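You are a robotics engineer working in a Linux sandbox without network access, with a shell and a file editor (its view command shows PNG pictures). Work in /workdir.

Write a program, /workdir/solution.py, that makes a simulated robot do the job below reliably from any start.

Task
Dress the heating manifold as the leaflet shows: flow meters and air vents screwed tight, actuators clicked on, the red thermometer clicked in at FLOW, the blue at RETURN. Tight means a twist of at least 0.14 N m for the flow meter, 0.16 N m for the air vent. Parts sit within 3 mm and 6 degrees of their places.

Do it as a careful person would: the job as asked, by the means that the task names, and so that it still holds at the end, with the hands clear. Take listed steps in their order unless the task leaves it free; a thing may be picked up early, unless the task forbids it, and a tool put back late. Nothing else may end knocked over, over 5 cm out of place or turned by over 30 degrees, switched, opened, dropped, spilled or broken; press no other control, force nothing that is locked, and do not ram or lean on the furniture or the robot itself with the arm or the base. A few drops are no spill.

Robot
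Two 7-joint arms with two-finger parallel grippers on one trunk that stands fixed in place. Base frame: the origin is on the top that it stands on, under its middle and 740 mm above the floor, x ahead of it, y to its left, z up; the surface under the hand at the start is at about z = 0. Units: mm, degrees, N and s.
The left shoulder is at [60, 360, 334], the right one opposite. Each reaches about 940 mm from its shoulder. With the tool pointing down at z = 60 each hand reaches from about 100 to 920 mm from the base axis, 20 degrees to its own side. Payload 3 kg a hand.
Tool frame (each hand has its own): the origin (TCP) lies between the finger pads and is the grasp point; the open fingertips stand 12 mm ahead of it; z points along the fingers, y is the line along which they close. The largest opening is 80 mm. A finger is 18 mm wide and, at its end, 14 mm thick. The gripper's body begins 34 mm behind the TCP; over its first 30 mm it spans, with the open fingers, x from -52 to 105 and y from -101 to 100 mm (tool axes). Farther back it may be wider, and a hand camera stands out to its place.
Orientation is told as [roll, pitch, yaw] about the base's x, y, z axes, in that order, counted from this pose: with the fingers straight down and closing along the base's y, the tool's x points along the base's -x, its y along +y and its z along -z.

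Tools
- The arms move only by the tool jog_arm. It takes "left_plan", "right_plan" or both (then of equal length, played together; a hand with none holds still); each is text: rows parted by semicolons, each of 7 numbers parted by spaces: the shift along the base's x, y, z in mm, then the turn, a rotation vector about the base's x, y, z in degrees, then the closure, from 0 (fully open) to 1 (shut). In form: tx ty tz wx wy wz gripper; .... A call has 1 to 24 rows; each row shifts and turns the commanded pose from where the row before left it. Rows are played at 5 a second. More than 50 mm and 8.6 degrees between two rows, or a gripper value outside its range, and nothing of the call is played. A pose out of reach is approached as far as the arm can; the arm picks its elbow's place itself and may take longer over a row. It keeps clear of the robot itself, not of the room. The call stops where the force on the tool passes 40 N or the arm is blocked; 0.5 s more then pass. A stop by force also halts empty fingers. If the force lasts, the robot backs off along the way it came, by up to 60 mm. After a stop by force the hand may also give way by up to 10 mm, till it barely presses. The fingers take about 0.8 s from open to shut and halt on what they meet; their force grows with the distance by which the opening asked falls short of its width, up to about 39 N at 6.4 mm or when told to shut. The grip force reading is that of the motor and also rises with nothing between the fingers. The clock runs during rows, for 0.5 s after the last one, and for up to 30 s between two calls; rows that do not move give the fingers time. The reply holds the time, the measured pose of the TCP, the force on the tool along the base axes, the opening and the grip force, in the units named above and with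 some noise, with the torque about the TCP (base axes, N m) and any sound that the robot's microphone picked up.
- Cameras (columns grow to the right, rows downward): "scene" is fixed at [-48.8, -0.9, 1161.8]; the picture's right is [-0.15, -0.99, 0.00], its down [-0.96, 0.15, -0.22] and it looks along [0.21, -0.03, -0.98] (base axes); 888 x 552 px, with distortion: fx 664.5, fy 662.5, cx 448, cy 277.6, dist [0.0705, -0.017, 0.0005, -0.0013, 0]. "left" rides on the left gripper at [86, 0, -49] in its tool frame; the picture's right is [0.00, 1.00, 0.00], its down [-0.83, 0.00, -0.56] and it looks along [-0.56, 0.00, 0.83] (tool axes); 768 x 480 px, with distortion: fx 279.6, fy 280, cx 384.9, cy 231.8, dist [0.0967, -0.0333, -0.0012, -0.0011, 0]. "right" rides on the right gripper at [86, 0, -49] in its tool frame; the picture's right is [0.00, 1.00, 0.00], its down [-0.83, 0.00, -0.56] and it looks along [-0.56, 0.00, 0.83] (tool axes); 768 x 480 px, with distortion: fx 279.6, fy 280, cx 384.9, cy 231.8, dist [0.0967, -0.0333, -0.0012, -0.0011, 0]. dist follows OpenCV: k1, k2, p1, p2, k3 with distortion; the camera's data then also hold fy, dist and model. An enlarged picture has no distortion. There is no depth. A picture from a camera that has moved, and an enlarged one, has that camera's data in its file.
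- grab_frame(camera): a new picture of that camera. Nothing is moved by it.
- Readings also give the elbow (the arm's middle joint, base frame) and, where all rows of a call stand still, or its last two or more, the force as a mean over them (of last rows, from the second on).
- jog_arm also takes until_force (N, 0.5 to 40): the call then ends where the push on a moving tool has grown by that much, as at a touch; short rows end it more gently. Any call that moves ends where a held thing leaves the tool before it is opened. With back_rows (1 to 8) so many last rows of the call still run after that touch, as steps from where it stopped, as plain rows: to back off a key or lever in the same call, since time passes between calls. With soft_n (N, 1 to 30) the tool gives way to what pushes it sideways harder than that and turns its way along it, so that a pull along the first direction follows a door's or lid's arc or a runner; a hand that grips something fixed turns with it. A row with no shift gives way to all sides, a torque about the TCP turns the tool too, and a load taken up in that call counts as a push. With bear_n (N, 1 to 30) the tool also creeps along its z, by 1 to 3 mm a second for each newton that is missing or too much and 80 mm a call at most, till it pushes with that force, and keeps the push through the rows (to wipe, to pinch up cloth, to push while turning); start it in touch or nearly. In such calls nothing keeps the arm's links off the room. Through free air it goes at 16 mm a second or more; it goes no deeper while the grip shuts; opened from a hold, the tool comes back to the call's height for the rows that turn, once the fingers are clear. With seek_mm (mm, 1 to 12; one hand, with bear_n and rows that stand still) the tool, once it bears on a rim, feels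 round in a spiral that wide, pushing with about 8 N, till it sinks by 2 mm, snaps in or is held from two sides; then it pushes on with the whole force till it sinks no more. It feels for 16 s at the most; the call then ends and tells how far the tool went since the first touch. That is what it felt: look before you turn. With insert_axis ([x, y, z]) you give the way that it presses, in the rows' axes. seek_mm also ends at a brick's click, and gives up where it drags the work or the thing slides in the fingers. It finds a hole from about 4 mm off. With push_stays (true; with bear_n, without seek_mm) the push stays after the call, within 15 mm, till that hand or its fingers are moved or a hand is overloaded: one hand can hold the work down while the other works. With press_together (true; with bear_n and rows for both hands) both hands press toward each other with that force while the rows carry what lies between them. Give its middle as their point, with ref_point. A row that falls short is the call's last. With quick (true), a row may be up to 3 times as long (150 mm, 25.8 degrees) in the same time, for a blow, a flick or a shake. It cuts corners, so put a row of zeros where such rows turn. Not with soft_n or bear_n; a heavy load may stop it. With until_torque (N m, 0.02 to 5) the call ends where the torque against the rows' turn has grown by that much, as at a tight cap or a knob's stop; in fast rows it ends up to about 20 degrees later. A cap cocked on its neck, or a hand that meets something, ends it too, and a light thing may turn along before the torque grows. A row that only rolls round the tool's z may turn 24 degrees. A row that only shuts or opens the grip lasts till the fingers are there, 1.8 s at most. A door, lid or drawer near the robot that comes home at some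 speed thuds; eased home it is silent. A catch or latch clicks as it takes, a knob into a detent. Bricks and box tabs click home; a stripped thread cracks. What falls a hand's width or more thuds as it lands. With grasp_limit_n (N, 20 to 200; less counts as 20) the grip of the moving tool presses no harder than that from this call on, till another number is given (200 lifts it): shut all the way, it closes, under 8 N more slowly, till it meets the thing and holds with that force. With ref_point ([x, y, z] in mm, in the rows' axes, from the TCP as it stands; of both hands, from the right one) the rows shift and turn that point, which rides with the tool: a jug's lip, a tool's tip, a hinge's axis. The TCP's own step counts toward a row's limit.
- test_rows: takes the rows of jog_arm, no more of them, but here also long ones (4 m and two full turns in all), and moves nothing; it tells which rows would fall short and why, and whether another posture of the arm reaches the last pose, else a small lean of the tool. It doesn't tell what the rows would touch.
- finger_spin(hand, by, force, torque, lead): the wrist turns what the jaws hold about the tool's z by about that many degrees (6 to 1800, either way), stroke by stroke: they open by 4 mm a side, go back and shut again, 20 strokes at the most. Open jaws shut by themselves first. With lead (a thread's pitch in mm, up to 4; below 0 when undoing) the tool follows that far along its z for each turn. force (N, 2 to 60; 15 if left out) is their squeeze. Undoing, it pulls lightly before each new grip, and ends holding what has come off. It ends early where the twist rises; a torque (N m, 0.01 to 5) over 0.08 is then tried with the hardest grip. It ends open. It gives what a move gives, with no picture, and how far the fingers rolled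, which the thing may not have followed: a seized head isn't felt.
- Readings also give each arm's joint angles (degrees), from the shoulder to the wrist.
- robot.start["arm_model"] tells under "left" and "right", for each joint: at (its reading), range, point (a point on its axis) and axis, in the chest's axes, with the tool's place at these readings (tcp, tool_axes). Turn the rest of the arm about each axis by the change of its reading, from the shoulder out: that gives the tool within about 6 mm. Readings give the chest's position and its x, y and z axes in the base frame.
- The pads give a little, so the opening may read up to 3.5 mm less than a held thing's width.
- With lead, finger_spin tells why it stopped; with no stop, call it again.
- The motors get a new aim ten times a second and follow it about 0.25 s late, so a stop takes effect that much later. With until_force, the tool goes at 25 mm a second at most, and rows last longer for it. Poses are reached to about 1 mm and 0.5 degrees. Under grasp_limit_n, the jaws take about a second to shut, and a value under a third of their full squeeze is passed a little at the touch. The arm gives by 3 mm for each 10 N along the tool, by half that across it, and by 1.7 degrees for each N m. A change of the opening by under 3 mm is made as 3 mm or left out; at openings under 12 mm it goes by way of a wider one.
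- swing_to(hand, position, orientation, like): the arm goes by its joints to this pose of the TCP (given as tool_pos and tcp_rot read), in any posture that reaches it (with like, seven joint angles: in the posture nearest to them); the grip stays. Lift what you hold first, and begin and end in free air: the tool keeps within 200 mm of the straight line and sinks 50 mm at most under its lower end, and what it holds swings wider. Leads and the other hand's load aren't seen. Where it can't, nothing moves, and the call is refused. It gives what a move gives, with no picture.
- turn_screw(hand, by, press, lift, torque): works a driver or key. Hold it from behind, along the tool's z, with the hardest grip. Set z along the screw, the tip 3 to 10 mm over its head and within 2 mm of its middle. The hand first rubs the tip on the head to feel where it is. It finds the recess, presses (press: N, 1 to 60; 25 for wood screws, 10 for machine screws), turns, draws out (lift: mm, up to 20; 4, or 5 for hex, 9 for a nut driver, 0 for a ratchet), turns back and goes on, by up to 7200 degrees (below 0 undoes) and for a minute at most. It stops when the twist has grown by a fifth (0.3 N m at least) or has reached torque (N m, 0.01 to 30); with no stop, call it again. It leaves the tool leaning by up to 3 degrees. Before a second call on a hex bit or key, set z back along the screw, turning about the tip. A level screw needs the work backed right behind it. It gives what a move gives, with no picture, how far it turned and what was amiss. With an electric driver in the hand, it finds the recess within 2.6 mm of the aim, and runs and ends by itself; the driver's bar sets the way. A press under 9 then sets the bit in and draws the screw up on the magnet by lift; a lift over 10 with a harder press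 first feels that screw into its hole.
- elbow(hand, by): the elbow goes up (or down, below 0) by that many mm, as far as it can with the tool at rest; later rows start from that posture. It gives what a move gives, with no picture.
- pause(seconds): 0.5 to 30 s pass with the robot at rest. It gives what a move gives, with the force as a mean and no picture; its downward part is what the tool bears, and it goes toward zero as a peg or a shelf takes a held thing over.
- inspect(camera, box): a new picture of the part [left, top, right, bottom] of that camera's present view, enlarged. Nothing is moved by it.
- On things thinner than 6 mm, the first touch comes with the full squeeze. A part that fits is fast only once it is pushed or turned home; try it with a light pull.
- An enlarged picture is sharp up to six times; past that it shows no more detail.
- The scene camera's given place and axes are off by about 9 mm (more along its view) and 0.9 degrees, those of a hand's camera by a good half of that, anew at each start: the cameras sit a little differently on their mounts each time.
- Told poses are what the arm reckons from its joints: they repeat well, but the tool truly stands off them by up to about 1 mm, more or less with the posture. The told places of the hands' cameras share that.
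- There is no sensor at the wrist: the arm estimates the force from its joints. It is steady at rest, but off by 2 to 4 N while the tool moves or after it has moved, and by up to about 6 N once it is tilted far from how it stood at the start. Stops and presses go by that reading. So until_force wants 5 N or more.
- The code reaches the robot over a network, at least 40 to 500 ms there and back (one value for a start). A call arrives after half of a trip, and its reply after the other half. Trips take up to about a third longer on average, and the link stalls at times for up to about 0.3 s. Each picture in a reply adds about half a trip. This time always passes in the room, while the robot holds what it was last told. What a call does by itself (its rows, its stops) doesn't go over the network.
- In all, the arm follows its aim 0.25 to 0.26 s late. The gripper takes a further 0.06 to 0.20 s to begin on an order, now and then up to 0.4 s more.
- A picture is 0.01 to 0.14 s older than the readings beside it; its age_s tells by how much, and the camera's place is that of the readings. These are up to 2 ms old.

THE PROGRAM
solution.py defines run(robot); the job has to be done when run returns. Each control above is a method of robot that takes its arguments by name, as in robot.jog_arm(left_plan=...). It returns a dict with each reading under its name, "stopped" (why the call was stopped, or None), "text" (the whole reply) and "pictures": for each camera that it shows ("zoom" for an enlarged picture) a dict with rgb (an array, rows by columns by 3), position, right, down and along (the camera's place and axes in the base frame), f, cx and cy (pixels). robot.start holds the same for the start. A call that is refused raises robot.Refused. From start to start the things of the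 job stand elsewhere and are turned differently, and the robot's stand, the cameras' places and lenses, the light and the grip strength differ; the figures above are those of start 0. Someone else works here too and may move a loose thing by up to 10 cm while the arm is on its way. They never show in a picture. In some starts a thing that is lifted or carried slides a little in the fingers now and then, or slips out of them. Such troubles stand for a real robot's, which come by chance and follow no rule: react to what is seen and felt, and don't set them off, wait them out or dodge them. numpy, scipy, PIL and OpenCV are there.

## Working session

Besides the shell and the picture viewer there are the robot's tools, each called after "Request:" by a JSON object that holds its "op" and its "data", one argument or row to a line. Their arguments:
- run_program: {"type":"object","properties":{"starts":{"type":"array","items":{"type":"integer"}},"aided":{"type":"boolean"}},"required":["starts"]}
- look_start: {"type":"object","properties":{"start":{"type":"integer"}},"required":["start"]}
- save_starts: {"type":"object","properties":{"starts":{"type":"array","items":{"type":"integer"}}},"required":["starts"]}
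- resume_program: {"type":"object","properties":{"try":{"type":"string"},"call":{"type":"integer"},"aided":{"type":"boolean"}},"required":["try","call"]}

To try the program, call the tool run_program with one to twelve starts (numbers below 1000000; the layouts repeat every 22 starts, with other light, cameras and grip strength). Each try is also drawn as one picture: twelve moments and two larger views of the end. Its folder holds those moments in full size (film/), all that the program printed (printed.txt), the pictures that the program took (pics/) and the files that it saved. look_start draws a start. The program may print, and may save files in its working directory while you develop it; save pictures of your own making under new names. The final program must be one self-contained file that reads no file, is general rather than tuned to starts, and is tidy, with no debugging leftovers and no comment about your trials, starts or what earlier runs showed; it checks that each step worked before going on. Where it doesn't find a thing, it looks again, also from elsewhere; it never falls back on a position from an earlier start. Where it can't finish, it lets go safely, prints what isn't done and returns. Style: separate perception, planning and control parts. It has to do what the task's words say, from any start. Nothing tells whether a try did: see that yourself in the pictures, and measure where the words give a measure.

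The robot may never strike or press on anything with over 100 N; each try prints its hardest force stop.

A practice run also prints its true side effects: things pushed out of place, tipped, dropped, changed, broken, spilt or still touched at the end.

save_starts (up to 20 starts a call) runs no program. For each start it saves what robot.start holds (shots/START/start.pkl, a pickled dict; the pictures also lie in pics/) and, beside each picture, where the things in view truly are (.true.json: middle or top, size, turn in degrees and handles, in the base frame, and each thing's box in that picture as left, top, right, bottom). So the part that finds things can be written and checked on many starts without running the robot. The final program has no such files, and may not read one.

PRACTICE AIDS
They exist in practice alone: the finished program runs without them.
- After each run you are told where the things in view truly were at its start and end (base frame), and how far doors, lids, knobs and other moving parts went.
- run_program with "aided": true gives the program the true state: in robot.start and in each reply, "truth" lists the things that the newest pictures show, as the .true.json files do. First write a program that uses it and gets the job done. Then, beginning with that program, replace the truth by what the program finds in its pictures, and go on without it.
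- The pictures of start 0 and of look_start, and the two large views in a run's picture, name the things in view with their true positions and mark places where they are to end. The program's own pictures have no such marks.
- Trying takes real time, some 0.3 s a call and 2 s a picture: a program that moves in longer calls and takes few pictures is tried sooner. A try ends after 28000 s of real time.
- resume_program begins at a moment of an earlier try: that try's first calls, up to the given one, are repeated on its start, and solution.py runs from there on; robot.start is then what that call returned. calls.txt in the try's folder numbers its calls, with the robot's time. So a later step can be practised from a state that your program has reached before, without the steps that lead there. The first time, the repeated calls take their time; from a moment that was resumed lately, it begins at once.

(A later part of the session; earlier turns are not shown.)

```bash
cd /workdir && wc -l src/*.py && cat src/50_plan.py
```

```text
   178 src/00_head.py
   227 src/10_shapes.py
   265 src/20_view.py
   190 src/30_find.py
    84 src/40_chain.py
   229 src/45_world.py
   512 src/50_plan.py
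   187 src/60_arm.py
   163 src/70_crew.py
   297 src/75_handling.py
    83 src/80_job.py
  2415 total
@dataclass(frozen=True)
class Grip:
    """Fingers across a part: its width between them, the height on its axis where they meet it, how far they lean
    from the axis (the camera goes toward the top) and how far ahead of the TCP the axis passes.
    On a lying part they may come down skewed about the vertical, to swing it into line as they shut, or rolled
    about its axis. On the table the part is let go with its axis at the tilt of release."""

    width: float
    height: float
    tilt: float = 0.0
    ahead: float = 0.0
    release: float = 0.0
    skew: float = 0.0
    roll: float = 0.0
    risk: float = 0.0

    @cached_property
    def held(self):
        """The part's pose in the tool's frame."""
        R = turn(self.tilt * EY) @ TOOL_DOWN
        return Pose(self.height * UP - self.ahead * R[:, 2], R).inverse()

    @property
    def straddle(self):
        """The opening at which the fingers first touch the part."""
        skew = np.radians(abs(self.skew))
        return self.width / np.cos(skew) + 18 * np.tan(skew)

    @property
    def cost(self):
        """Besides its own risk, a grip is less sure if it is skewed, slanted or shallow."""
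        slant = abs(np.sin(np.radians(2 * self.tilt))) / 4
        return self.risk + (abs(self.skew) + abs(self.roll)) / 50 + slant + ramp(self.ahead, 6, 12)

    def taking(self, kind, pose, pitch=10):
        """The poses of the tool in which it may take a part."""
        if abs(pose.axis[2]) > 0.95:
            spins = () if self.skew or self.roll else range(0, 360, pitch)
        else:
            side = unit(np.cross(pose.axis, UP))
            pose = Pose(pose.p, np.column_stack([np.cross(side, pose.axis), side, pose.axis]))
            spins = (self.roll, self.roll + 180)
        tools = [pose * Pose(np.zeros(3), turn(spin * UP)) * self.held.inverse() for spin in spins]
        return [tool.turned(turn(self.skew * UP), tool.p) for tool in tools]

    def leaving(self, kind, taken, spot, heading):
        """The part's pose as it is let go at a spot, and the poses of the tool that have it there."""
        goal = kind.resting(spot, heading, self.release)
        return goal, replace(self, skew=0.0, roll=0.0).taking(kind, goal, 20)


@dataclass(frozen=True)
class Pinch:
    """Fingers that close along a part that lies at a tilt, from its length down to a width, with the TCP ahead of
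    the part's middle, above it and to its side. A leaning thermometer rises onto its rim between them."""

    width: float
    length: float
    release: float
    along: float
    above: float
    aside: float
    skew: float
    roll: float

    @property
    def straddle(self):
        return self.length + (abs(self.skew) + abs(self.roll)) / 3

    @property
    def cost(self):
        return 0.8 + abs(self.aside) / 20 + abs(self.skew) / 50 + abs(self.roll) / 30

    def taking(self, kind, pose):
        if abs(angle_between(pose.axis, UP) - self.release) > 15:
            return []
        heading = heading_of(pose.axis)
        tcp = kind.middle(pose) + turn(heading * UP) @ [self.along, self.aside, self.above]
        return [Pose(tcp, turn((heading + side + self.skew) * UP) @ turn(lean * EY) @ turn(self.roll * EX) @ TOOL_DOWN)
                for side, lean in grid([90, -90], [*span(30, 6), 38, 46, 55])]

    def leaving(self, kind, taken, spot, heading):
        goal = kind.resting(spot, heading, self.release)
        return goal, [tool for tool in self.taking(kind, goal) if np.allclose(
            turn(-heading * UP) @ tool.R, turn(-heading_of(taken[0].axis) * UP) @ taken[1].R, atol=0.01)]


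class Hook:
    """The tip of the lower one of two wide open fingers, set into a standing ring or collar to draw it over the table."""

    straddle, cost = 78, 0.0

    @cached_property
    def sets(self):
        """Poses of the tool, from the middle of the part's top, in which the tip goes well into the bore."""
        tips, tools = np.vstack([solid.surface(1) for solid in fingers(80)[::4]]), []
        for pitch, roll in grid((-30, -20, 0, 20, 35, 48), (-32, -20, -8, 8, 20, 32)):
            R = turn(pitch * EY) @ turn(roll * EX) @ TOOL_DOWN
            points = np.float32(tips @ R.T)
            for rim in points[:, 2].min() + np.arange(8, 4, -0.5):
                middle, radius = cv2.minEnclosingCircle(points[points[:, 2] < rim, :2])
                if radius < 11.2:
                    tools.append(Pose(-np.r_[middle, rim], R))
                    break
        return tools

    def taking(self, kind, pose):
        if kind not in (RING, COLLAR) or pose.axis[2] < 0.95:
            return []
        return [Pose(pose.at(kind.height), turn(yaw * UP)) * tool for yaw in range(0, 360, 8) for tool in self.sets]


def ground_room(lean, above, roll=0.0, width=0.0):
    """How far to draw a leaning hand back from a point so that it stays clear of the ground below that point."""
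    lean, roll = np.radians(np.abs([lean, roll]))
    lowest = max(12 + 9 * np.tan(lean) + (width / 2 + 18) * np.tan(roll), 52 * np.tan(lean) - 45)
    return max(0.0, lowest - (above - 1.6) / np.cos(lean) / np.cos(roll))


def upright_grips(width, height, ground=0.0):
    """Grips on a standing part. The flattest ones reach in closest to the arms' bases, and are never held low."""
    places = [(tilt, height, 0.0) for tilt in (0, 15, -15, 25, -25, 35, 45)]
    places += [(55, max(height, 16.3), 0.0), (55, max(height, 14.3), 0.8)]
    return [Grip(width, at, tilt, ground_room(tilt, at - ground), risk=risk) for tilt, at, risk in places]


def either_way(*values):
    return (0, *values, *-np.array(values))


def lying_grips(kind, width, height, tilts, release, lying=None, skews=(), rolls=(), risk=0.0):
    """Grips on a part that rests at a tilt, its usual one unless another is given."""
    rests = [kind.tilts[0] if lying is None else lying, release]
    above = [kind.resting(np.zeros(3), 0, rest).at(height)[2] for rest in rests]
    return [Grip(width, height, tilt, max(ground_room(rests[0] - abs(tilt), above[0], roll, width),
                                          ground_room(rests[1] - abs(tilt), above[1])), release, skew, roll, risk)
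            for skew, roll, tilt in grid(either_way(*skews), either_way(*rolls), tilts)]


def cross_grips(kind, places, skews, rolls):
    """Grips with which a lying part is moved as it lies, at some places given by width, height and risk."""
    tilts = (90, -90, 70, -70, 110, -110, 130, -50, 145, -35)
    grips = [grip for width, height, risk in places
             for grip in lying_grips(kind, width, height, tilts, kind.tilts[0], None, skews, rolls, risk)]
    return [grip for grip in grips if grip.ahead < 13 and grip.straddle < 77]


def pinches(width, length, release, heights, along=0.0, asides=(), skews=(12,), rolls=()):
    return [Pinch(width, length, release, along, *place)
            for place in grid(heights, either_way(*asides), either_way(*skews), either_way(*rolls))]


# Grips with which a part can be fitted, put on its foot elsewhere, and laid down elsewhere; the best come first.
FITTING = {METER: [Grip(16, 44)], VENT: [Grip(32, 37)], COLLAR: [Grip(34, 20)], RING: [Grip(33, 14)],
           ACTUATOR: [Grip(41, 38)], **{kind: upright_grips(40, 28, 18.4) + [Grip(40, 25, 60, 3)] for kind in DIALS}}
STANDING = {METER: upright_grips(16, 44) + lying_grips(METER, 16, 42, (72, 77, 67), 0),
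            VENT: upright_grips(32, 35) + lying_grips(VENT, 32, 34, (63, 55, 70), 0, rolls=(15,)),
            ACTUATOR: upright_grips(41, 36) + lying_grips(ACTUATOR, 41, 35, (63, 55, 70), 0, rolls=(15,)),
            COLLAR: upright_grips(34, 12) + lying_grips(COLLAR, 34, 8, (75, 65), 32, rolls=(15,)),
            RING: upright_grips(33, 9.5) + lying_grips(RING, 33, 5.5, (75, 65), 32, rolls=(15,)),
            RED_DIAL: [], BLUE_DIAL: []}
SHIFTING = {METER: cross_grips(METER, [(16, 36, 0), (16, 46, 0), (24, 11, 0), (24, 4, 0.6)], (20, 40, 55), (12,))
            + pinches(54, 58, 96.7, (4, 9), asides=(5,), skews=(12, 24), rolls=(12,)),
            VENT: cross_grips(VENT, [(32, 28, 0), (32, 38, 0.4), (32, 19, 0.4), (27, 6, 0.8)], (20, 40), (12, 24))
            + pinches(54, 56, 90, (2, 9), asides=(6,), skews=(12, 24), rolls=(12,)),
            ACTUATOR: cross_grips(ACTUATOR, [(41, 26, 0), (41, 16, 0.3), (41, 36, 0.3), (41, 7, 0.7), (41, 43, 0.7)],
                                  (20, 35), (12, 24))
            + pinches(34, 56, 90, (-6, 0, 5), asides=(6, 12), skews=(12, 24), rolls=(12,))
            + lying_grips(ACTUATOR, 41, 16, (143, 150), 95, lying=180)
            + lying_grips(ACTUATOR, 41, 16, (180, 160, 200), 180, lying=180, risk=1.5),
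            COLLAR: cross_grips(COLLAR, [(34, 8, 0)], (), (15,)) + pinches(16, 20, 90, (5, 18)),
            RING: cross_grips(RING, [(33, 5.5, 0)], (), (15,)) + pinches(11, 16, 90, (5, 18)),
            **{kind: lying_grips(kind, 40, 25, (48, -48, 30, -30, 70, -70), 48.4)
               + pinches(14, 70, 48.4, (24.5, 27), along=22) + pinches(14, 22, 90, (18,), along=9)
               + lying_grips(kind, 40, 25, (155,), 100, lying=180) for kind in DIALS}}


@dataclass(eq=False)
class Seat:
    """Where a part ends, and the shape and pose of what it goes over or into there."""

    name: str
    kind: Kind
    pose: Pose
    guide: Lathe
    base: Pose
    part: Part = None

    @property
    def mouth(self):
        """How far above its place the part meets the guide."""
        return self.base.at(self.guide.height)[2] - self.pose.p[2]

    @property
    def drop(self):
        """How far above its place the part is let go: a flow meter is longer than the fingers."""
        return 5.0 if self.kind is COLLAR else 0.0


def leaflet_steps(manifold):
    """All seats, in the leaflet's order."""
    bars = {"FLOW": manifold.FLOW, "RETURN": manifold.RETURN}

    def row(kind, guide, bar):
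        bases = [manifold.on_bar(bars[bar], y) for y in manifold.CIRCUITS]
        return [Seat(f"{kind.name} {i}", kind, base, guide, base) for i, base in enumerate(bases, 1)]

    def end(kind, guide, bar, y, height):
        return Seat(f"{kind.name} at {bar}", kind, manifold.on_bar(bars[bar], y, height), guide,
                    manifold.on_bar(bars[bar], y))

    return [*row(METER, manifold.METER_STUD, "FLOW"),
            *(end(VENT, manifold.VENT_STUD, bar, manifold.VENT_END, 0.0) for bar in bars),
            *row(COLLAR, METER, "FLOW"),
            *(end(kind, manifold.WELL, bar, manifold.WELL_END, 1.6) for kind, bar in zip((RED_DIAL, BLUE_DIAL), bars)),
            *row(RING, manifold.VALVE, "RETURN"), *row(ACTUATOR, RING, "RETURN")]


@dataclass
class Stop:
    """A pose of the tool that is reached straight down from a posture above it, with the jaws at an opening."""

    tool: Pose
    rise: float
    joints: np.ndarray
    opening: float
    cost: float

    @property
    def hover(self):
        return self.tool.shifted(self.rise * UP)


@dataclass
class Move:
    """One part is taken up and brought to a goal, where it is let go: its seat, or a better place on the table."""

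    side: str
    part: Part
    grip: Grip | Pinch | Hook
    pick: Stop
    goal: Pose
    put: Stop
    seat: Seat = None

    @property
    def held(self):
        return self.put.tool.inverse() * self.goal

    @property
    def strain(self):
        """How hard the part is to take."""
        return self.pick.cost + self.grip.cost

    @property
    def cost(self):
        return self.strain + self.put.cost


class Reach:
    """The stops that one arm has among some solids, with the other arm parked."""

    RISE = 65.0

    def __init__(self, world, side, solids):
        self.side, self.chain, self.barred = side, world.chains[side], world.barred[side]
        self.for_arm, self.for_hand = world.obstacles(side, solids, parked=True)
        self.headroom = cache(world.headroom)

    def _clearance(self, points, rise):
        """The gap that points keep beside things on their way down; negative if they touch something at its end."""
        if points[:, 2].min() < 1 or self.for_hand.gap(points, far=1) < 1:
            return -1.0
        return self.for_hand.gap(np.vstack([points + up * UP for up in (6, rise / 2, rise)]), far=14)

    def room(self, tool, width, rise=RISE):
        """The gap that the hand keeps on its way down, and the widest play of its jaws; None if it touches."""
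        if tool.axis[2] > -0.25 or any(tool.is_near(barred, 15, angle) for barred, angle in self.barred):
            return None
        body = self._clearance(tool(HAND_POINTS), rise)
        for play in (14, 8, 5, 2):
            if width + play <= 80 and body > play / 3:
                room = min(body, self._clearance(tool(finger_points(round(width + play))), rise))
                if room > play / 3:
                    return room, play
        return None

    def _stop(self, tool, opening, rise, cost):
        low = self.chain.solve(tool)
        high = None if low is None else self.chain.solve(tool.shifted(rise * UP), low)
        if high is None or np.abs(high - low).max() > 35:
            return None
        gap = min(arm_gap(self.chain, q, self.for_arm) for q in (low, high))
        awkward = max(self.chain.awkwardness(q) for q in (low, high))
        if gap < 10 or awkward > 3:
            return None
        return Stop(tool, rise, high, opening, cost + awkward + ramp(gap, 35, 10) / 2 + abs(low[6] + 45) / 600)

    def stop(self, tools, width, rise=RISE):
        """The easiest stop at one of some poses of the tool, round something of a width; None if there is none."""
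        best, stride = None, len(tools) // 18 + 1
        for batch in (tools[i::stride] for i in range(stride)):
            if best and best.cost < 0.4:
                break
            free = [(ramp(room[0], 14, 2) + 4 / room[1] - 0.3, width + room[1], tool)
                    for tool in batch if (room := self.room(tool, width, rise))]
            for cost, opening, tool in sorted(free, key=lambda entry: entry[0]):
                if best and best.cost < cost + 0.15:
                    break
                stop = self._stop(tool, opening, rise, cost)
                if stop and (best is None or stop.cost < best.cost):
                    best = stop
        return best

    def take(self, grip, kind, pose):
        """The easiest stop at which a grip takes a part from a pose."""
        if np.linalg.norm((pose.p - self.chain.shoulder)[:2]) > 920:
            return None
        return self.stop(grip.taking(kind, pose), grip.straddle, np.clip(self.headroom(kind, pose), 20, self.RISE))

    def free_spots(self, near):
        """Places on the table with room round them, those near a point and in easy reach first."""
        spots = grid(np.arange(180, 620, 50), np.arange(-550, 551, 50), [0])
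        room = np.min([solid.distance(spots + 12 * UP) for solid in self.for_hand.solids]
                      + [np.linalg.norm((spots - tool.p)[:, :2], axis=1) for tool, _ in self.barred], 0)
        reach = np.linalg.norm((spots - self.chain.shoulder)[:, :2], axis=1)
        cost = np.linalg.norm(spots - near, axis=1) / 400 + np.abs(reach - 440) / 150 + 2 * ramp(room, 130, 55)
        order = np.argsort(cost)
        return [tuple(spot) for spot in spots[order][room[order] > 55]]


class Planner:
    """Chooses the next move toward filling a seat: fit a part, else stand one up, else shift one into the open.
    If the seat's turn has not come yet, the seats before it count as filled by then."""

    def __init__(self, world, seat, before=()):
        self.world, self.seat = world, seat
        coming = [solid for earlier in before for solid in Part(earlier.kind, earlier.pose).solids]
        gone = [part for kind in {earlier.kind for earlier in before} - {seat.kind} for part in world.loose(kind)]
        self.now = cache(lambda side, part: Reach(world, side, world.things([part])))
        self.then = cache(lambda side, part: Reach(world, side, world.things([part, *gone]) + coming))
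        self.has_spot = cache(lambda side, part, grip: any(self._puts(side, part, grip, (part.pose, None))))
        self.seating, self.handy = cache(self.seating), cache(self.handy)

    def seating(self, side, part, grip):
        """The stop at which an arm has a part over the seat."""
        seat = self.seat
        tools = grip.taking(seat.kind, seat.pose.shifted(seat.drop * UP), 4)
        return self.then(side, part).stop(tools, grip.width, seat.mouth - seat.drop + 48)

    def fits(self, part, pose):
        """Ways to fit a part from a pose; more slanted grips are tried only while none is easy."""
        moves = []
        for grip in FITTING[part.kind]:
            for side in HANDS:
                pick = self.then(side, part).take(grip, part.kind, pose)
                if pick and (put := self.seating(side, part, grip)):
                    moves.append(Move(side, part, grip, pick, self.seat.pose.shifted(self.seat.drop * UP), put, self.seat))
            if any(move.cost < 1.2 for move in moves):
                break
        return moves

    def picks(self, grips, part, pose, reach):
        """The easiest ways to take a part up with one of some grips, a few for each arm."""
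        ways = []
        for side in HANDS:
            found = []
            for grip in sorted(grips, key=lambda grip: grip.cost):
                if sum(strain < grip.cost + 0.2 for strain, *_ in found) >= 3:
                    break
                if pick := reach(side, part).take(grip, part.kind, pose):
                    found.append((pick.cost + grip.cost, side, grip, pick))
            ways += sorted(found, key=lambda entry: entry[0])[:3]
        return sorted(ways, key=lambda entry: entry[0])

    def handy(self, part, spot, heading, tilt):
        """Whether a part that rests at a spot is easy to fit from there, or to turn further toward its foot."""
        pose = part.kind.resting(spot, heading, tilt)
        if any(move.pick.cost < 1 and move.put.cost < 1.8 for move in self.fits(part, pose)):
            return True
        onward = [grip for grip in (SHIFTING if tilt == 180 else STANDING)[part.kind] if grip.release < tilt]
        return any(pick.cost < 1 and self.has_spot(side, part, grip)
                   for _, side, grip, pick in self.picks(onward, part, pose, self.then))

    def _puts(self, side, part, grip, taken):
        """The poses at handy spots in which an arm can let a part go, each with its stop.
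        Taken holds the poses of the part and of the tool as it is picked up."""
        reach, tilt = self.now(side, part), part.kind.settled(grip.release)
        headings = range(0, 360, 45) if grip.release % 180 else (0,)
        for spot, heading in itertools.product(reach.free_spots(taken[0].p)[:20 if tilt % 180 else 50], headings):
            goal, tools = grip.leaving(part.kind, taken, spot, heading)
            put = reach.stop(tools, grip.straddle)
            if put and put.cost < 1.6 and self.handy(part, spot, heading if tilt else 0, tilt):
                yield goal, put

    def _relocations(self, grips, part, pose):
        """Ways to bring a part to a handy spot with the easiest of some grips that will do."""
        moves = []
        for _, side, grip, pick in self.picks(grips, part, pose, self.now):
            for goal, put in itertools.islice(self._puts(side, part, grip, (pose, pick.tool)), 5):
                moves.append(Move(side, part, grip, pick, goal, put))
                if put.cost < 0.7:
                    break
            if moves:
                break
        return moves

    def stands(self, part, pose):
        return self._relocations(STANDING[part.kind], part, pose)

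    def shifts(self, part, pose):
        return self._relocations(SHIFTING[part.kind], part, pose)

    def drags(self, part, pose):
        """Ways to draw a part to a place close by where it is easier to take."""
        kind, hook, goals, moves = part.kind, Hook(), [], []
        sets = [(side, pick) for side in HANDS for tool in hook.taking(kind, pose)
                if (pick := self.now(side, part).stop([tool], hook.straddle))]
        things, body = Obstacles(self.world.things([part])), load_points(kind, pose.shifted(UP))
        for length, heading in grid((35, 60, 90), range(0, 360, 30)) if sets else ():
            shift = length * direction(heading)
            if things.gap(np.vstack([body + share * shift for share in (0.25, 0.5, 0.75, 1)]), far=1) > 0:
                goals.append((self.strain(part, pose.shifted(shift), 0.6) + length / 200, tuple(shift)))
        for _, shift in sorted(goal for goal in goals if goal[0] < 2.1)[:8]:
            for side, pick in sorted(sets, key=lambda entry: entry[1].cost)[:30]:
                halfway, put = (self.now(side, part).stop([pick.tool.shifted(share * np.array(shift))], hook.straddle)
                                for share in (0.5, 1))
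                if halfway and put:
                    moves.append(Move(side, part, hook, pick, pose.shifted(shift), put))
            if any(move.pick.cost < 3 for move in moves):
                break
        return moves

    def next_move(self, parts, fitting=True):
        """The easiest move of one of the parts in a grip. One that has to be followed by others counts as harder."""
        if not any(self.seating(side, parts[0], grip) for grip in FITTING[self.seat.kind] for side in HANDS):
            return None
        found = []
        for more, ways in ((0, self.fits), (2, self.stands), (4, self.shifts))[not fitting:]:
            if any(extra + move.strain < more + 0.5 for extra, move in found):
                break
            found += [(more, move) for part in parts for move in ways(part, part.pose)]
        return min(found, key=lambda entry: entry[0] + entry[1].cost)[1] if found else None

    def strain(self, part, pose, enough):
        """How hard a part will be to take from a pose when the seat's turn has come; less than enough is not sought."""
        least, kind = np.inf, part.kind
        for grip, side in itertools.product(FITTING[kind] + STANDING[kind] + SHIFTING[kind], HANDS):
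            if least > max(enough, grip.cost):
                pick = self.then(side, part).take(grip, kind, pose)
                least = min(least, pick.cost + grip.cost) if pick else least
        return least


class Agenda:
    """Decides which part is moved next."""

    def __init__(self, world):
        self.world, self.seats, self.lasting = world, leaflet_steps(world.manifold), []

    @property
    def todo(self):
        return [seat for seat in self.seats if not seat.part]

    def _planner_for(self, kind):
        """A planner for the time at which the last part of a kind is fitted."""
        todo = self.todo
        last = max(i for i, seat in enumerate(todo) if seat.kind is kind)
        return Planner(self.world, todo[last], todo[:last])

    def _unblocking(self, part):
        """A move for the nearest loose neighbour of a part."""
        neighbours = [other for other in self.world.parts if not other.seated and other is not part]
        for other in sorted(neighbours, key=lambda other: np.linalg.norm(other.middle - part.middle)):
            if np.linalg.norm(other.middle - part.middle) > 140:
                break
            if move := self._planner_for(other.kind).next_move([other], fitting=False):
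                return move
        return None

    def _freeing(self, part):
        """A move toward freeing a part that no grip gets at: if it is not its neighbours' fault, it is dragged."""
        alone = copy.copy(self.world)
        alone.parts = [other for other in self.world.parts if other.seated or other is part]
        if Planner(alone, self.todo[0]).strain(part, part.pose, 2.5) <= 2.5 and (move := self._unblocking(part)):
            return move
        drags = self._planner_for(part.kind).drags(part, part.pose)
        return min(drags, key=lambda move: move.cost) if drags else self._unblocking(part)

    def _rescue(self):
        """A move for a part near the manifold that the parts still to be fitted would shut in."""
        for part in self.world.parts:
            near = min(solid.distance(part.middle[None])[0] for solid in self.world.manifold.bars) < 130
            if near and not part.seated and part.pose not in self.lasting:
                planner = self._planner_for(part.kind)
                if planner.strain(part, part.pose, 1.6) <= 1.6:
                    self.lasting.append(part.pose)
                elif move := planner.next_move([part], fitting=False) or self._freeing(part):
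                    return move
        return None

    def next_move(self):
        """The next move toward filling the first empty seat; None if there is none."""
        seat = self.todo[0]
        planner, parts = Planner(self.world, seat), self.world.loose(seat.kind)
        if perched := [part for part in parts if part.perched]:
            return planner.next_move(perched)
        if move := self._rescue() or (parts and planner.next_move(parts)):
            return move
        return next((move for part in parts if (move := self._freeing(part))), None)
```

```bash
cd /workdir && cat src/45_world.py
```

```text
@dataclass(eq=False)
class Part:
    """A part lies loose, is perched on its seat without being home, or is seated. A jammed one would not screw down."""

    kind: Kind
    pose: Pose
    seated: bool = False
    perched: bool = False
    jammed: bool = False

    @property
    def solids(self):
        return [solid.moved(self.pose) for solid in self.kind.solids]

    @property
    def middle(self):
        return self.kind.middle(self.pose)


HAND_POINTS = np.vstack([solid.surface(11) for solid in HAND])


@cache
def finger_points(opening):
    return np.vstack([solid.surface(7) for solid in fingers(opening)])


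def hand_points(opening):
    return np.vstack([HAND_POINTS, finger_points(opening)])


def load_points(kind, pose):
    return pose(np.vstack([solid.surface(7) for solid in kind.solids]))


class Obstacles:
    """A set of solids, and how far points keep from them."""

    FAR = 60.0

    def __init__(self, solids):
        self.solids = solids
        self.p, self.R = (np.array([getattr(solid.pose, name) for solid in solids]) for name in "pR")
        self.half = np.array([solid.half for solid in solids])

    def gap(self, points, radii=0.0, far=FAR):
        """The least distance between the solids and balls round the points, up to far."""
        low, high = points.min(0), points.max(0)
        middle = np.einsum("ij,ijk->ik", (low + high) / 2 - self.p, self.R)
        outside = np.abs(middle) - self.half - (high - low) / 2 @ np.abs(self.R)
        bounds, least = np.linalg.norm(np.maximum(outside, 0), axis=1) - np.max(radii), far
        for i in np.argsort(bounds):
            if bounds[i] >= least or least < 0:
                break
            least = min(least, np.min(self.solids[i].distance(points) - radii))
        return least


class World:
    """Everything that is known to be on the table, and where the arms are."""

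    def __init__(self, chains):
        self.chains, self.joints = chains, {}
        self.manifold, self.leaflet, self.parts = None, None, []
        self.surveyed = False
        self.barred = {side: [] for side in HANDS}

    def furniture(self):
        if self.manifold is None:
            return list(STAND)
        leaflet = [solid.moved(self.leaflet) for solid in (Leaflet.SHEET, Leaflet.PROPS)] if self.leaflet else []
        return STAND + self.manifold.solids + leaflet

    def unknown(self):
        """Room that has to stay free until it has been looked at."""
        if self.surveyed:
            return []
        low = Solid.box((-200, 900), (-900, 900), (-50, 90))
        if self.manifold is None:
            return [low, Solid.box((590, 900), (-900, 900), (0, 280)), Solid.box((-200, 900), (-900, -520), (0, 2000))]
        return [low, Leaflet.ANYWHERE.moved(self.manifold.pose * Leaflet.USUAL)]

    def parked(self, side):
        """A folded posture high above the arm's own base, with the hand's flat side toward the wall."""
        return np.array([-5.0 if side == "left" else 5.0, -45.0, 0.0, 100.0, 0.0, 55.0, -90.0])

    def arm_solids(self, side, margin, parked=False):
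        """Rods round an arm's shoulder, its upper arm, its forearm and its hand."""
        tool, points, axes = self.chains[side].skeleton(self.parked(side) if parked else self.joints[side])
        shoulder, elbow, wrist = points[[0, 3, 4]]
        rods = ((shoulder - 80 * axes[1], shoulder + 80 * axes[1], 50), (shoulder, elbow, 70), (elbow, wrist, 62),
                (tool.at(-38), tool.at(-220), 97))
        return [Solid.rod(a - (32 + margin) * unit(b - a), b + (32 + margin) * unit(b - a), radius + margin)
                for a, b, radius in rods]

    def things(self, but=()):
        """The solids of all that stands on the table."""
        fittings = self.manifold.fittings if self.manifold else []
        return (self.furniture() + [Solid.rod(pose.p, pose.at(shape.height), shape.radius) for shape, pose in fittings]
                + [solid for part in self.parts if part not in but for solid in part.solids])

    def obstacles(self, side, solids, parked=False):
        """What an arm and what its hand have to keep clear of, besides some solids."""
        return (Obstacles(solids + self.arm_solids(other(side), 0, parked)),
                Obstacles(solids + self.arm_solids(other(side), 18, parked) + KEEP_OUT))

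    def headroom(self, kind, pose):
        """How far a part can be lifted before it comes near the back of the leaflet."""
        behind, aside, _ = self.leaflet.local(load_points(kind, pose)).T
        under = (behind > 8) & (np.abs(aside) < Leaflet.width / 2 + 3)
        return np.min(behind[under] / -self.leaflet.R[2, 0] - 20, initial=np.inf)

    def loose(self, kind):
        return [part for part in self.parts if part.kind is kind and not part.seated]

    def missing(self):
        """The kinds of which not all parts have been found."""
        return [kind for kind in KINDS if sum(part.kind is kind for part in self.parts) < kind.count]


def other(side):
    return HANDS[1 - HANDS.index(side)]


def arm_gap(chain, q, obstacles):
    """How far the elbow, the forearm and the wrist keep from the table, the robot's trunk and the obstacles."""
    tool, points, axes = chain.skeleton(q)
    joint, axes, radii = ARM[:, 0], np.vstack([axes, tool.R[:, 1]]), ARM[:, 3]
    balls = points[joint] + ARM[:, 1:2] * axes[joint] + ARM[:, 2:3] * axes[joint + 1]
    trunk = TRUNK.distance(points[3] + np.outer([0, 1 / 6, 1 / 3], points[4] - points[3])).min() - 78
    return min(obstacles.gap(balls, radii), np.min(balls[:, 2] - radii), trunk)


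class Router:
    """Finds ways for one arm through free air, as postures that are joined by straight lines in joint space."""

    GAP = 15.0

    def __init__(self, world, side, body, shunned=()):
        self.chain, self.body, self.shunned = world.chains[side], body, shunned
        self.for_arm, self.for_hand = world.obstacles(side, world.things() + world.unknown())

    def gap(self, q):
        if any(np.linalg.norm(q - posture) < 14 for posture in self.shunned):
            return -np.inf
        points = self.chain.forward(q)(self.body)
        return min(self.for_hand.gap(points), points[:, 2].min(), arm_gap(self.chain, q, self.for_arm))

    def _leg(self, a, b):
        """Postures along a straight leg, closer together where it passes near something; None if it is blocked."""
        count = int(np.abs(b - a).max() / 4) + 2
        line = np.linspace(a, b, count)
        ends = [min(self.GAP, self.gap(q)) - 2 for q in (a, b)]
        stops, last, least = [], a, np.inf
        for i, q in enumerate(line[1:], 1):
            gap = self.gap(q)
            if gap < min(self.GAP, ends[0] + 2 * i, ends[1] + 2 * (count - 1 - i)):
                return None
            least = min(least, gap)
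            if i == count - 1 or np.abs(q - last)[:6].max() > (60 if least >= Obstacles.FAR else 25):
                stops.append(q)
                last, least = q, np.inf
        return stops

    def _raised(self, q, height):
        """A posture like q with the tool at a height, and drawn in toward the arm's easy reach."""
        tool, shoulder = self.chain.forward(q), self.chain.shoulder
        out = (tool.p - shoulder) * [1, 1, 0]
        reach = np.linalg.norm(out)
        pull = unit(out) * (np.clip(reach, 400, 480) - reach) * ramp(height, 200, 320)
        return self.chain.solve(tool.shifted(pull + max(0.0, height - tool.p[2]) * UP), q)

    def _simple_ways(self, start, goal):
        ways = [[]]
        for height in (200, 280, 380):
            first, last = self._raised(start, height), self._raised(goal, height)
            ways += [[first], [last], [first, last]]
        ways += [[*way[:1], self.chain.neutral, *way[1:]] for way in ways[::3]]
        return (way for way in ways if all(q is not None and self.gap(q) >= self.GAP for q in way))

    def _explored_ways(self, start, goal):
        """Grows a tree of free legs from either end until the two meet."""
        random, trees = np.random.default_rng(0), ([[start]], [[goal]])
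        for i in range(600):
            own, far = trees[i % 2], trees[1 - i % 2]
            aim = random.choice([start, goal, self.chain.neutral]) + random.normal(0, [35, 25, 20, 25, 50, 35, 50])
            path = min(own, key=lambda path: np.linalg.norm(path[-1] - aim))
            q = np.clip(path[-1] + 40 * unit(aim - path[-1]), self.chain.low, self.chain.high)
            if self.gap(q) > self.GAP and self._leg(path[-1], q):
                own.append([*path, q])
                meeting = min(far, key=lambda path: np.linalg.norm(path[-1] - q))
                if self._leg(q, meeting[-1]):
                    way = [*path[1:], q, *meeting[:0:-1]]
                    yield way[::-1] if i % 2 else way

    def route(self, start, goal):
        for way in itertools.chain(self._simple_ways(start, goal), self._explored_ways(start, goal)):
            stops = []
            for a, b in itertools.pairwise([start, *way, goal]):
                leg = self._leg(a, b)
                if leg is None:
                    break
                stops += leg
            else:
                return stops
        return None


def camera_over(target, distance, heading, lean):
    """The tool's pose with which its camera looks at a point, leaning from straight down toward a heading."""
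    R = turn(heading * UP) @ turn((angle_between(HAND_CAMERA.axis, UP) - lean) * EY) @ TOOL_DOWN
    return Pose(target - R @ HAND_CAMERA.at(distance), R)


def vantages(world, side, target, distance, heading, lean, body):
    """Postures from which a hand camera sees a point, the nearest to the wanted view first."""
    router, found = Router(world, side, body), []
    for swing, tip, back in grid([0, 30, -30, 60, -60, 90, -90], [0, 12, 25], [1, 1.25]):
        tool = camera_over(target, distance * back, heading + swing, lean + tip)
        found.append((abs(swing) / 60 + tip / 20 + (back - 1) * 3, tool))
    for _, tool in sorted(found, key=lambda entry: entry[0]):
        q = router.chain.solve(tool)
        if q is None or router.chain.awkwardness(q) > 1 or router.gap(q) < 35:
            continue
        if min(solid.first_hit(tool(HAND_CAMERA.p), (target - tool(HAND_CAMERA.p))[None])[0]
               for solid in world.furniture()) > 0.9:
            yield q
```

```bash
cd /workdir && cat src/40_chain.py && cat dev/eval_plan.py dev/steps.py dev/off.py
```

```text
# ======================================================================================
# Planning
# ======================================================================================


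class Chain:
    """Kinematics of one arm. The first three axes meet in the shoulder, the fifth and sixth in the wrist."""

    MARGIN = 4.0
    EASE = np.array([20, 20, 20, 8, 20, 15, 20])

    def __init__(self, model, chest):
        self.zero = np.array(model["at"], float)
        self.low, self.high = np.array(model["range"], float).T + [[self.MARGIN], [-self.MARGIN]]
        self.points = chest(model["point"])
        self.axes = unit(np.array(model["axis"]) @ chest.R.T)
        self.tool = chest * Pose(model["tcp"], Rotation.from_matrix(np.transpose(model["tool_axes"])).as_matrix())
        self.shoulder = self.points[0]
        self.neutral = np.array([10.0, -25.0, 0.0, 135.0, 0.0, 80.0, 0.0])

    def skeleton(self, q):
        """The tool's pose, and each joint's point and axis. The arms are mirror images, and so are these axes."""
        R, shift, points, axes = np.eye(3), np.zeros(3), np.empty((7, 3)), np.empty((7, 3))
        for i, change in enumerate(q - self.zero):
            points[i], axes[i] = R @ self.points[i] + shift, R @ self.axes[i]
            R = R @ turn(self.axes[i] * change)
            shift = points[i] - R @ self.points[i]
        return Pose(shift, R) * self.tool, points, axes * np.sign(self.axes[0] @ UP)

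    def forward(self, q):
        return self.skeleton(q)[0]

    def _pair(self, i, a, b, branch):
        """Turns of joints i and i + 1 that together take a to b."""
        u, v = self.axes[i], self.axes[i + 1]
        rest = np.sum(a * a, -1) - (b @ u) ** 2 - (a @ v) ** 2
        between = np.outer(b @ u, u) + np.outer(a @ v, v) + np.outer(branch * np.sqrt(rest), np.cross(u, v))
        return angle_about(u, between, b), angle_about(v, a, between)

    def _postures(self, target, rolls):
        """All postures that reach a pose of the tool with the last joint at one of the given angles."""
        shoulder, elbow, wrist, flange = self.points[[0, 3, 4, 6]]
        roll, hand_branch, arm_branch = grid(rolls, [1, -1], [1, -1]).T
        change = np.zeros((7, len(roll)))
        change[6] = roll - self.zero[6]
        motion = target * self.tool.inverse()
        R = motion.R @ turns(self.axes[6], -change[6])
        upper, lower, reach = shoulder - elbow, wrist - elbow, shoulder - motion(flange) - R @ (wrist - flange)
        with np.errstate(invalid="ignore"):
            cosine = (upper @ upper + lower @ lower - np.sum(reach * reach, 1)) / 2
            opening = np.degrees(np.arccos(cosine / np.linalg.norm(upper) / np.linalg.norm(lower)))
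            change[3] = angle_about(self.axes[3], lower, upper) - opening
            unbend = turns(self.axes[3], -change[3])
            change[4:6] = self._pair(4, np.einsum("nij,ni->nj", R, reach), unbend @ upper - lower, hand_branch)
            R = R @ turns(self.axes[5], -change[5]) @ turns(self.axes[4], -change[4]) @ unbend
            change[0:2] = self._pair(0, np.tile(self.axes[2], (len(R), 1)), R @ self.axes[2], arm_branch)
            twist = turns(self.axes[1], -change[1]) @ turns(self.axes[0], -change[0]) @ R
            change[2] = angle_about(self.axes[2], self.axes[1], twist @ self.axes[1])
            middle = (self.low + self.high) / 2
            q = (self.zero + change.T - middle + 180) % 360 - 180 + middle
            return q[np.all((q >= self.low) & (q <= self.high), 1)]

    def awkwardness(self, q):
        """Grows with the elbow's swing to the side and its nearness to the trunk, with the wrist's twist
        and with the nearness of a joint's limit."""
        first, second, third = map(turns, self.axes[:3], np.atleast_2d(q - self.zero).T)
        elbow = self.shoulder + first @ second @ third @ (self.points[3] - self.shoulder)
        crowded = ramp(TRUNK.distance(elbow), 110, 50).reshape(q.shape[:-1])
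        tight = ramp(np.minimum(q - self.low, self.high - q), self.EASE, 0)
        swing = np.abs(q[..., 2]) * ramp(np.abs(q[..., 1]), -1, 10)
        return swing / 60 + 2 * crowded + np.abs(q[..., 4]) / 200 + np.sum(tight ** 2, -1)

    def solve(self, target, near=None):
        """The easiest posture for a pose of the tool, or the one nearest to a given posture; None if out of reach."""
        rolls = np.arange(self.low[6], self.high[6], 3) if near is None else near[6] + span(45, 3)
        for _ in range(2):
            found = self._postures(target, rolls)
            if not len(found):
                return None
            q = found[np.argmin(self.awkwardness(found) if near is None else np.sum((found - near) ** 2, 1))]
            rolls = q[6] + span(3, 0.125)
        return q


exec(open('/workdir/dev/off.py').read())
from multiprocessing import Pool
def world_of(f):
    D=pickle.load(open(f,'rb')); s=start(D['start']%22)
    w=World({h:Chain(s['arm_model'][h],Pose(s['chest position'],np.transpose(s['chest axes']))) for h in HANDS})
    w.manifold=Manifold(Pose(*D['manifold'])); w.leaflet=Pose(*D['leaflet']); w.surveyed=True; w.joints={h:w.parked(h) for h in HANDS}
    w.parts=[Part([k for k in KINDS if k.name==n][0],Pose(p,R)) for n,p,R in D['parts']]
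    for p in w.parts:
        t=p.kind.settled(angle_between(p.pose.axis,UP))
        if not 20<t<70: p.pose=p.kind.resting(w.manifold.ground(p.middle),heading_of(p.pose.axis),t)
    return w
def show(w,mv,routes=True):
    c=max(mv.pick.cost,mv.put.cost); sd=mv.side; k=mv.part.kind; g=mv.grip; rs=[]; was=mv.part.pose.p
    w.joints[other(sd)]=w.parked(other(sd))
    if routes:
        r1=Router(w,sd,hand_points(round(mv.pick.opening))).route(w.joints[sd],mv.pick.joints); w.parts.remove(mv.part)
        r2=1 if isinstance(g,Hook) else Router(w,sd,np.vstack([hand_points(g.width),load_points(k,mv.held)])).route(mv.pick.joints,mv.put.joints); w.joints[sd]=mv.put.joints; w.parts.append(mv.part)
    mv.part.pose=mv.goal if mv.seat or isinstance(g,Hook) else k.resting(w.manifold.ground(k.middle(mv.goal)),heading_of(mv.goal.axis),k.settled(g.release)); mv.part.seated=bool(mv.seat)
    if mv.seat: mv.seat.part=mv.part; mv.part.pose=mv.seat.pose
    if routes: rs=r1,r2,Router(w,sd,hand_points(round(mv.put.opening))).route(w.joints[sd],w.parked(sd))
    gs='DRAG%s'%(mv.goal.p-was)[:2].round() if isinstance(g,Hook) else f'P{g.above:g}' if isinstance(g,Pinch) else (f'{g.tilt:g}' if g.tilt else '')+(f's{g.skew:g}' if g.skew else '')+(f'r{g.roll:g}' if g.roll else '')
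    return ' '+sd[0].upper()+(k.name.split()[-1][0] if k not in DIALS else 'T')+('' if mv.seat else '^' if mv.goal.axis[2]>.8 else '~')+gs+(f'({mv.pick.cost:.1f},{mv.put.cost:.1f})' if c>1.5 else '')+''.join(f'!R{i}' for i,r in enumerate(rs,1) if r is None)
def desc(L): return str([(p.middle.round().astype(int).tolist()[:2],round(heading_of(p.pose.axis)),round(angle_between(p.pose.axis,UP))) for p in L])
def one(f):
    w=world_of(f); o=os.path.basename(f)[:-4]+': '; t0=time.time(); worst=0; A=Agenda(w); n=0
    while A.todo and n<45:
        n+=1; t=time.time(); mv=A.next_move(); worst=max(worst,time.time()-t)
        if mv is None:
            seat=A.todo[0]; o+=f' **NO {seat.name} '+desc(w.loose(seat.kind))
            for p in w.loose(seat.kind): w.parts.remove(p)
            for s in A.todo:
                if s.kind is seat.kind: s.part=Part(s.kind,s.pose,True); w.parts.append(s.part)
        else: o+=show(w,mv)
    return o+f'  [{n} moves {time.time()-t0:.0f}s max {worst:.0f}s]'
if __name__=='__main__':
    fs=sorted(glob.glob('/workdir/dev/worlds/*.pkl'),key=lambda f:int(os.path.basename(f)[:-4]))
    with Pool(2) as p:
        for o in p.imap(one,[f for f in fs if len(sys.argv)<2 or os.path.basename(f)[:-4] in sys.argv]): print(o,flush=True)
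# steps.py LAYOUT [N]: the plan, move by move
exec(open('/workdir/dev/eval_plan.py').read().split("if __name__")[0])
w=world_of(f'/workdir/dev/worlds/{sys.argv[1]}.pkl'); A=Agenda(w)
for i in range(int(sys.argv[2]) if len(sys.argv)>2 else 45):
    if not A.todo: break
    t=time.time(); mv=A.next_move(); t1=time.time()
    if not mv: print('none',t1-t); break
    print(sys.argv[1],mv.part.middle.round(),'->',mv.goal.p.round(),show(w,mv),round(t1-t),round(time.time()-t1),flush=True)
"""offline helpers"""
import glob,json,os,pickle,time,sys
from PIL import Image
exec(''.join(open(f).read() for f in sorted(glob.glob(os.environ.get('SRC','/workdir/src')+'/[0-8]*.py'))))
np.set_printoptions(precision=2,suppress=True,linewidth=170)
def pic(f):
    j=json.load(open(f[:-4]+'.json')); j['rgb']=np.array(Image.open(f).convert('RGB')); return j
def load(f,cam,screens=(),opening=80):
    v=View(pic(f),cam); tool=v.told*HAND_CAMERA.inverse(); v.name=os.path.basename(f)
    v.screens=[s.moved(tool) for s in fingers(opening)+HAND[:1]]+STAND+list(screens); return v
def draw(v,bodies,solids=(),gamma=.8,up=1):
    im=(255*(v.rgb/255.)**gamma).astype('u1'); im=cv2.resize(im,None,fx=up,fy=up,interpolation=cv2.INTER_CUBIC)
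    def dots(P,col):
        px,seen=v.look(P)
        for u in (px[seen]+.5)*up-.5: cv2.circle(im,(int(u[0]*16),int(u[1]*16)),10,col,-1,cv2.LINE_AA,4)
    for shape,pose in bodies: dots(shape.edges(pose,v.pose.p,max(1,3/up/v.scale(pose.p)))[0],(0,255,0))
    for s in solids:
        P=s.surface(4); L=np.abs(s.pose.local(P))/s.half
        dots(P[(((L>.999).sum(1)>=2) if not s.cylinder else (L[:,2]>.999)&(np.hypot(L[:,0],L[:,1])>.99))&(P[:,2]>-1)],(255,0,255))
    return im
def mont(ims,cols,scale=1,out='/workdir/v/m.png',rot=True):
    ims=[cv2.resize(i[::-1,::-1] if rot else i,None,fx=scale,fy=scale,interpolation=cv2.INTER_AREA) for i in ims]; h=max(i.shape[0] for i in ims); w=max(i.shape[1] for i in ims)
    M=np.zeros((h*-(-len(ims)//cols),w*cols,3),'u1')
    for k,i in enumerate(ims): M[k//cols*h:k//cols*h+i.shape[0],k%cols*w:k%cols*w+i.shape[1]]=i
    Image.fromarray(M).save(out)
def start(n): return pickle.load(open(f'/workdir/shots/{n}/start.pkl','rb'))
class Fake:
    """kinematic stand-in for the robot"""
    class Refused(Exception): pass
    def __init__(s,n):
        s.start=start(n); s.r={k:v for k,v in s.start.items() if k not in('pictures','arm_model')}; s.n=0
        s.ch={h:Chain(s.start['arm_model'][h],Pose(s.start['chest position'],np.transpose(s.start['chest axes']))) for h in HANDS}
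    def swing_to(s,hand,position,orientation,like):
        s.n+=1; s.r=dict(s.r); s.r.update({hand+'_tool_pos':position,hand+'_tcp_rot':orientation,hand+'_joint angles':like}); return s.r
    def jog_arm(s,**k): return s.r
    def grab_frame(s,camera): print('   pic',camera,np.round(s.r[camera+'_tool_pos']),np.round(s.r[camera+'_tcp_rot']),np.round(s.r[camera+'_joint angles']),s.n); return {'pictures':s.start['pictures']}
    def inspect(s,camera,box): return {'pictures':{'zoom':s.start['pictures'][camera]}}
def survey_of(d):
    """calibrated views of a survey run"""
    cams={h:Camera() for h in HANDS}; W=[];Z=[]; last=None
    for f in sorted(glob.glob(d+'/pics/*.png')):
        k=f[:-4].split('_')[-1]
        if '/000_' in f or k=='scene': continue
        if k=='zoom': Z.append(load(f,cams[last]))
        else: last=k; W.append(load(f,cams[k]))
    Z=Z[:-1]
    for h in HANDS: learn_table(cams[h],[v for v in W if v.camera is cams[h]])
    m0=find_manifold(W); ms={h:calibrate(c,[v for v in W+Z if v.camera is c],m0) for h,c in cams.items()}
    for h in HANDS: cams[h].m=ms[h]
    a,b=ms.values(); m=Manifold(Pose((a.pose.p+b.pose.p)/2,turn(UP*(heading_of(a.pose.R[:,0]+b.pose.R[:,0])))))
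    for v in W+Z: v.screens+=m.solids; v.__dict__.pop('depth',None)
    lf=find_leaflet(W,m)
    for v in W+Z: v.screens.append(Leaflet.SHEET.moved(lf)); v.__dict__.pop('depth',None)
    return W,Z,m,lf,cams,pickle.load(open(d+'/truth.pkl','rb'))
def cached(d):
    f='/tmp/cache_'+os.path.basename(d)+'.pkl'
    if not os.path.exists(f):
        W,Z,m,lf,cams,T=survey_of(d); pickle.dump(([(v.name,[h for h in HANDS if cams[h] is v.camera][0]) for v in W+Z],len(W),(m.pose.p,m.pose.R),(lf.p,lf.R),{h:(c.error.p,c.error.R,c.table) for h,c in cams.items()},T),open(f,'wb'))
    names,n,m,lf,cs,T=pickle.load(open(f,'rb')); m=Manifold(Pose(*m)); lf=Pose(*lf); cams={h:Camera() for h in HANDS}
    for h,c in cams.items(): c.error=Pose(*cs[h][:2]); c.table=cs[h][2]
    V=[load(d+'/pics/'+k,cams[h],m.solids+[Leaflet.SHEET.moved(lf)]) for k,h in names]
    return V[:n],V[n:],m,lf,cams,T
SURVEYS=sorted(glob.glob('/workdir/runs/019_*')+glob.glob('/workdir/runs/020_*'))
def truth_error(kind,pose,T):
    c=[t for t in T if kind.name in t['name']]
    if not c: return None
    t=min(c,key=lambda t:np.linalg.norm(kind.middle(pose)-t['centre'])); d=kind.middle(pose)-t['centre']
    return d,angle_between(pose.axis,direction(t['yaw'],t['tilt']))
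def found(d):
    return [([k for k in KINDS if k.name==n][0],Pose(p,R)) for n,p,R in pickle.load(open('/tmp/found_'+os.path.basename(d)+'.pkl','rb'))]
def crop(v,k,P,size=200,r=55,dots=True):
    c=k.middle(P); u=v.look(c[None])[0][0]; h=r*v.scale(c); up=size/2/h
    A=np.array([[up,0,size/2-up*u[0]],[0,up,size/2-up*u[1]]])
    im=cv2.warpAffine((255*(v.rgb/255.)**.8).astype('u1'),A,(size,size),flags=cv2.INTER_CUBIC)
    if dots:
        px,seen=v.look(k.edges(P,v.pose.p,r*8/size)[0])
        for w in px[seen]@A[:,:2].T+A[:,2]: cv2.circle(im,(int(w[0]*16),int(w[1]*16)),8,(0,255,0),-1,cv2.LINE_AA,4)
    return im
```

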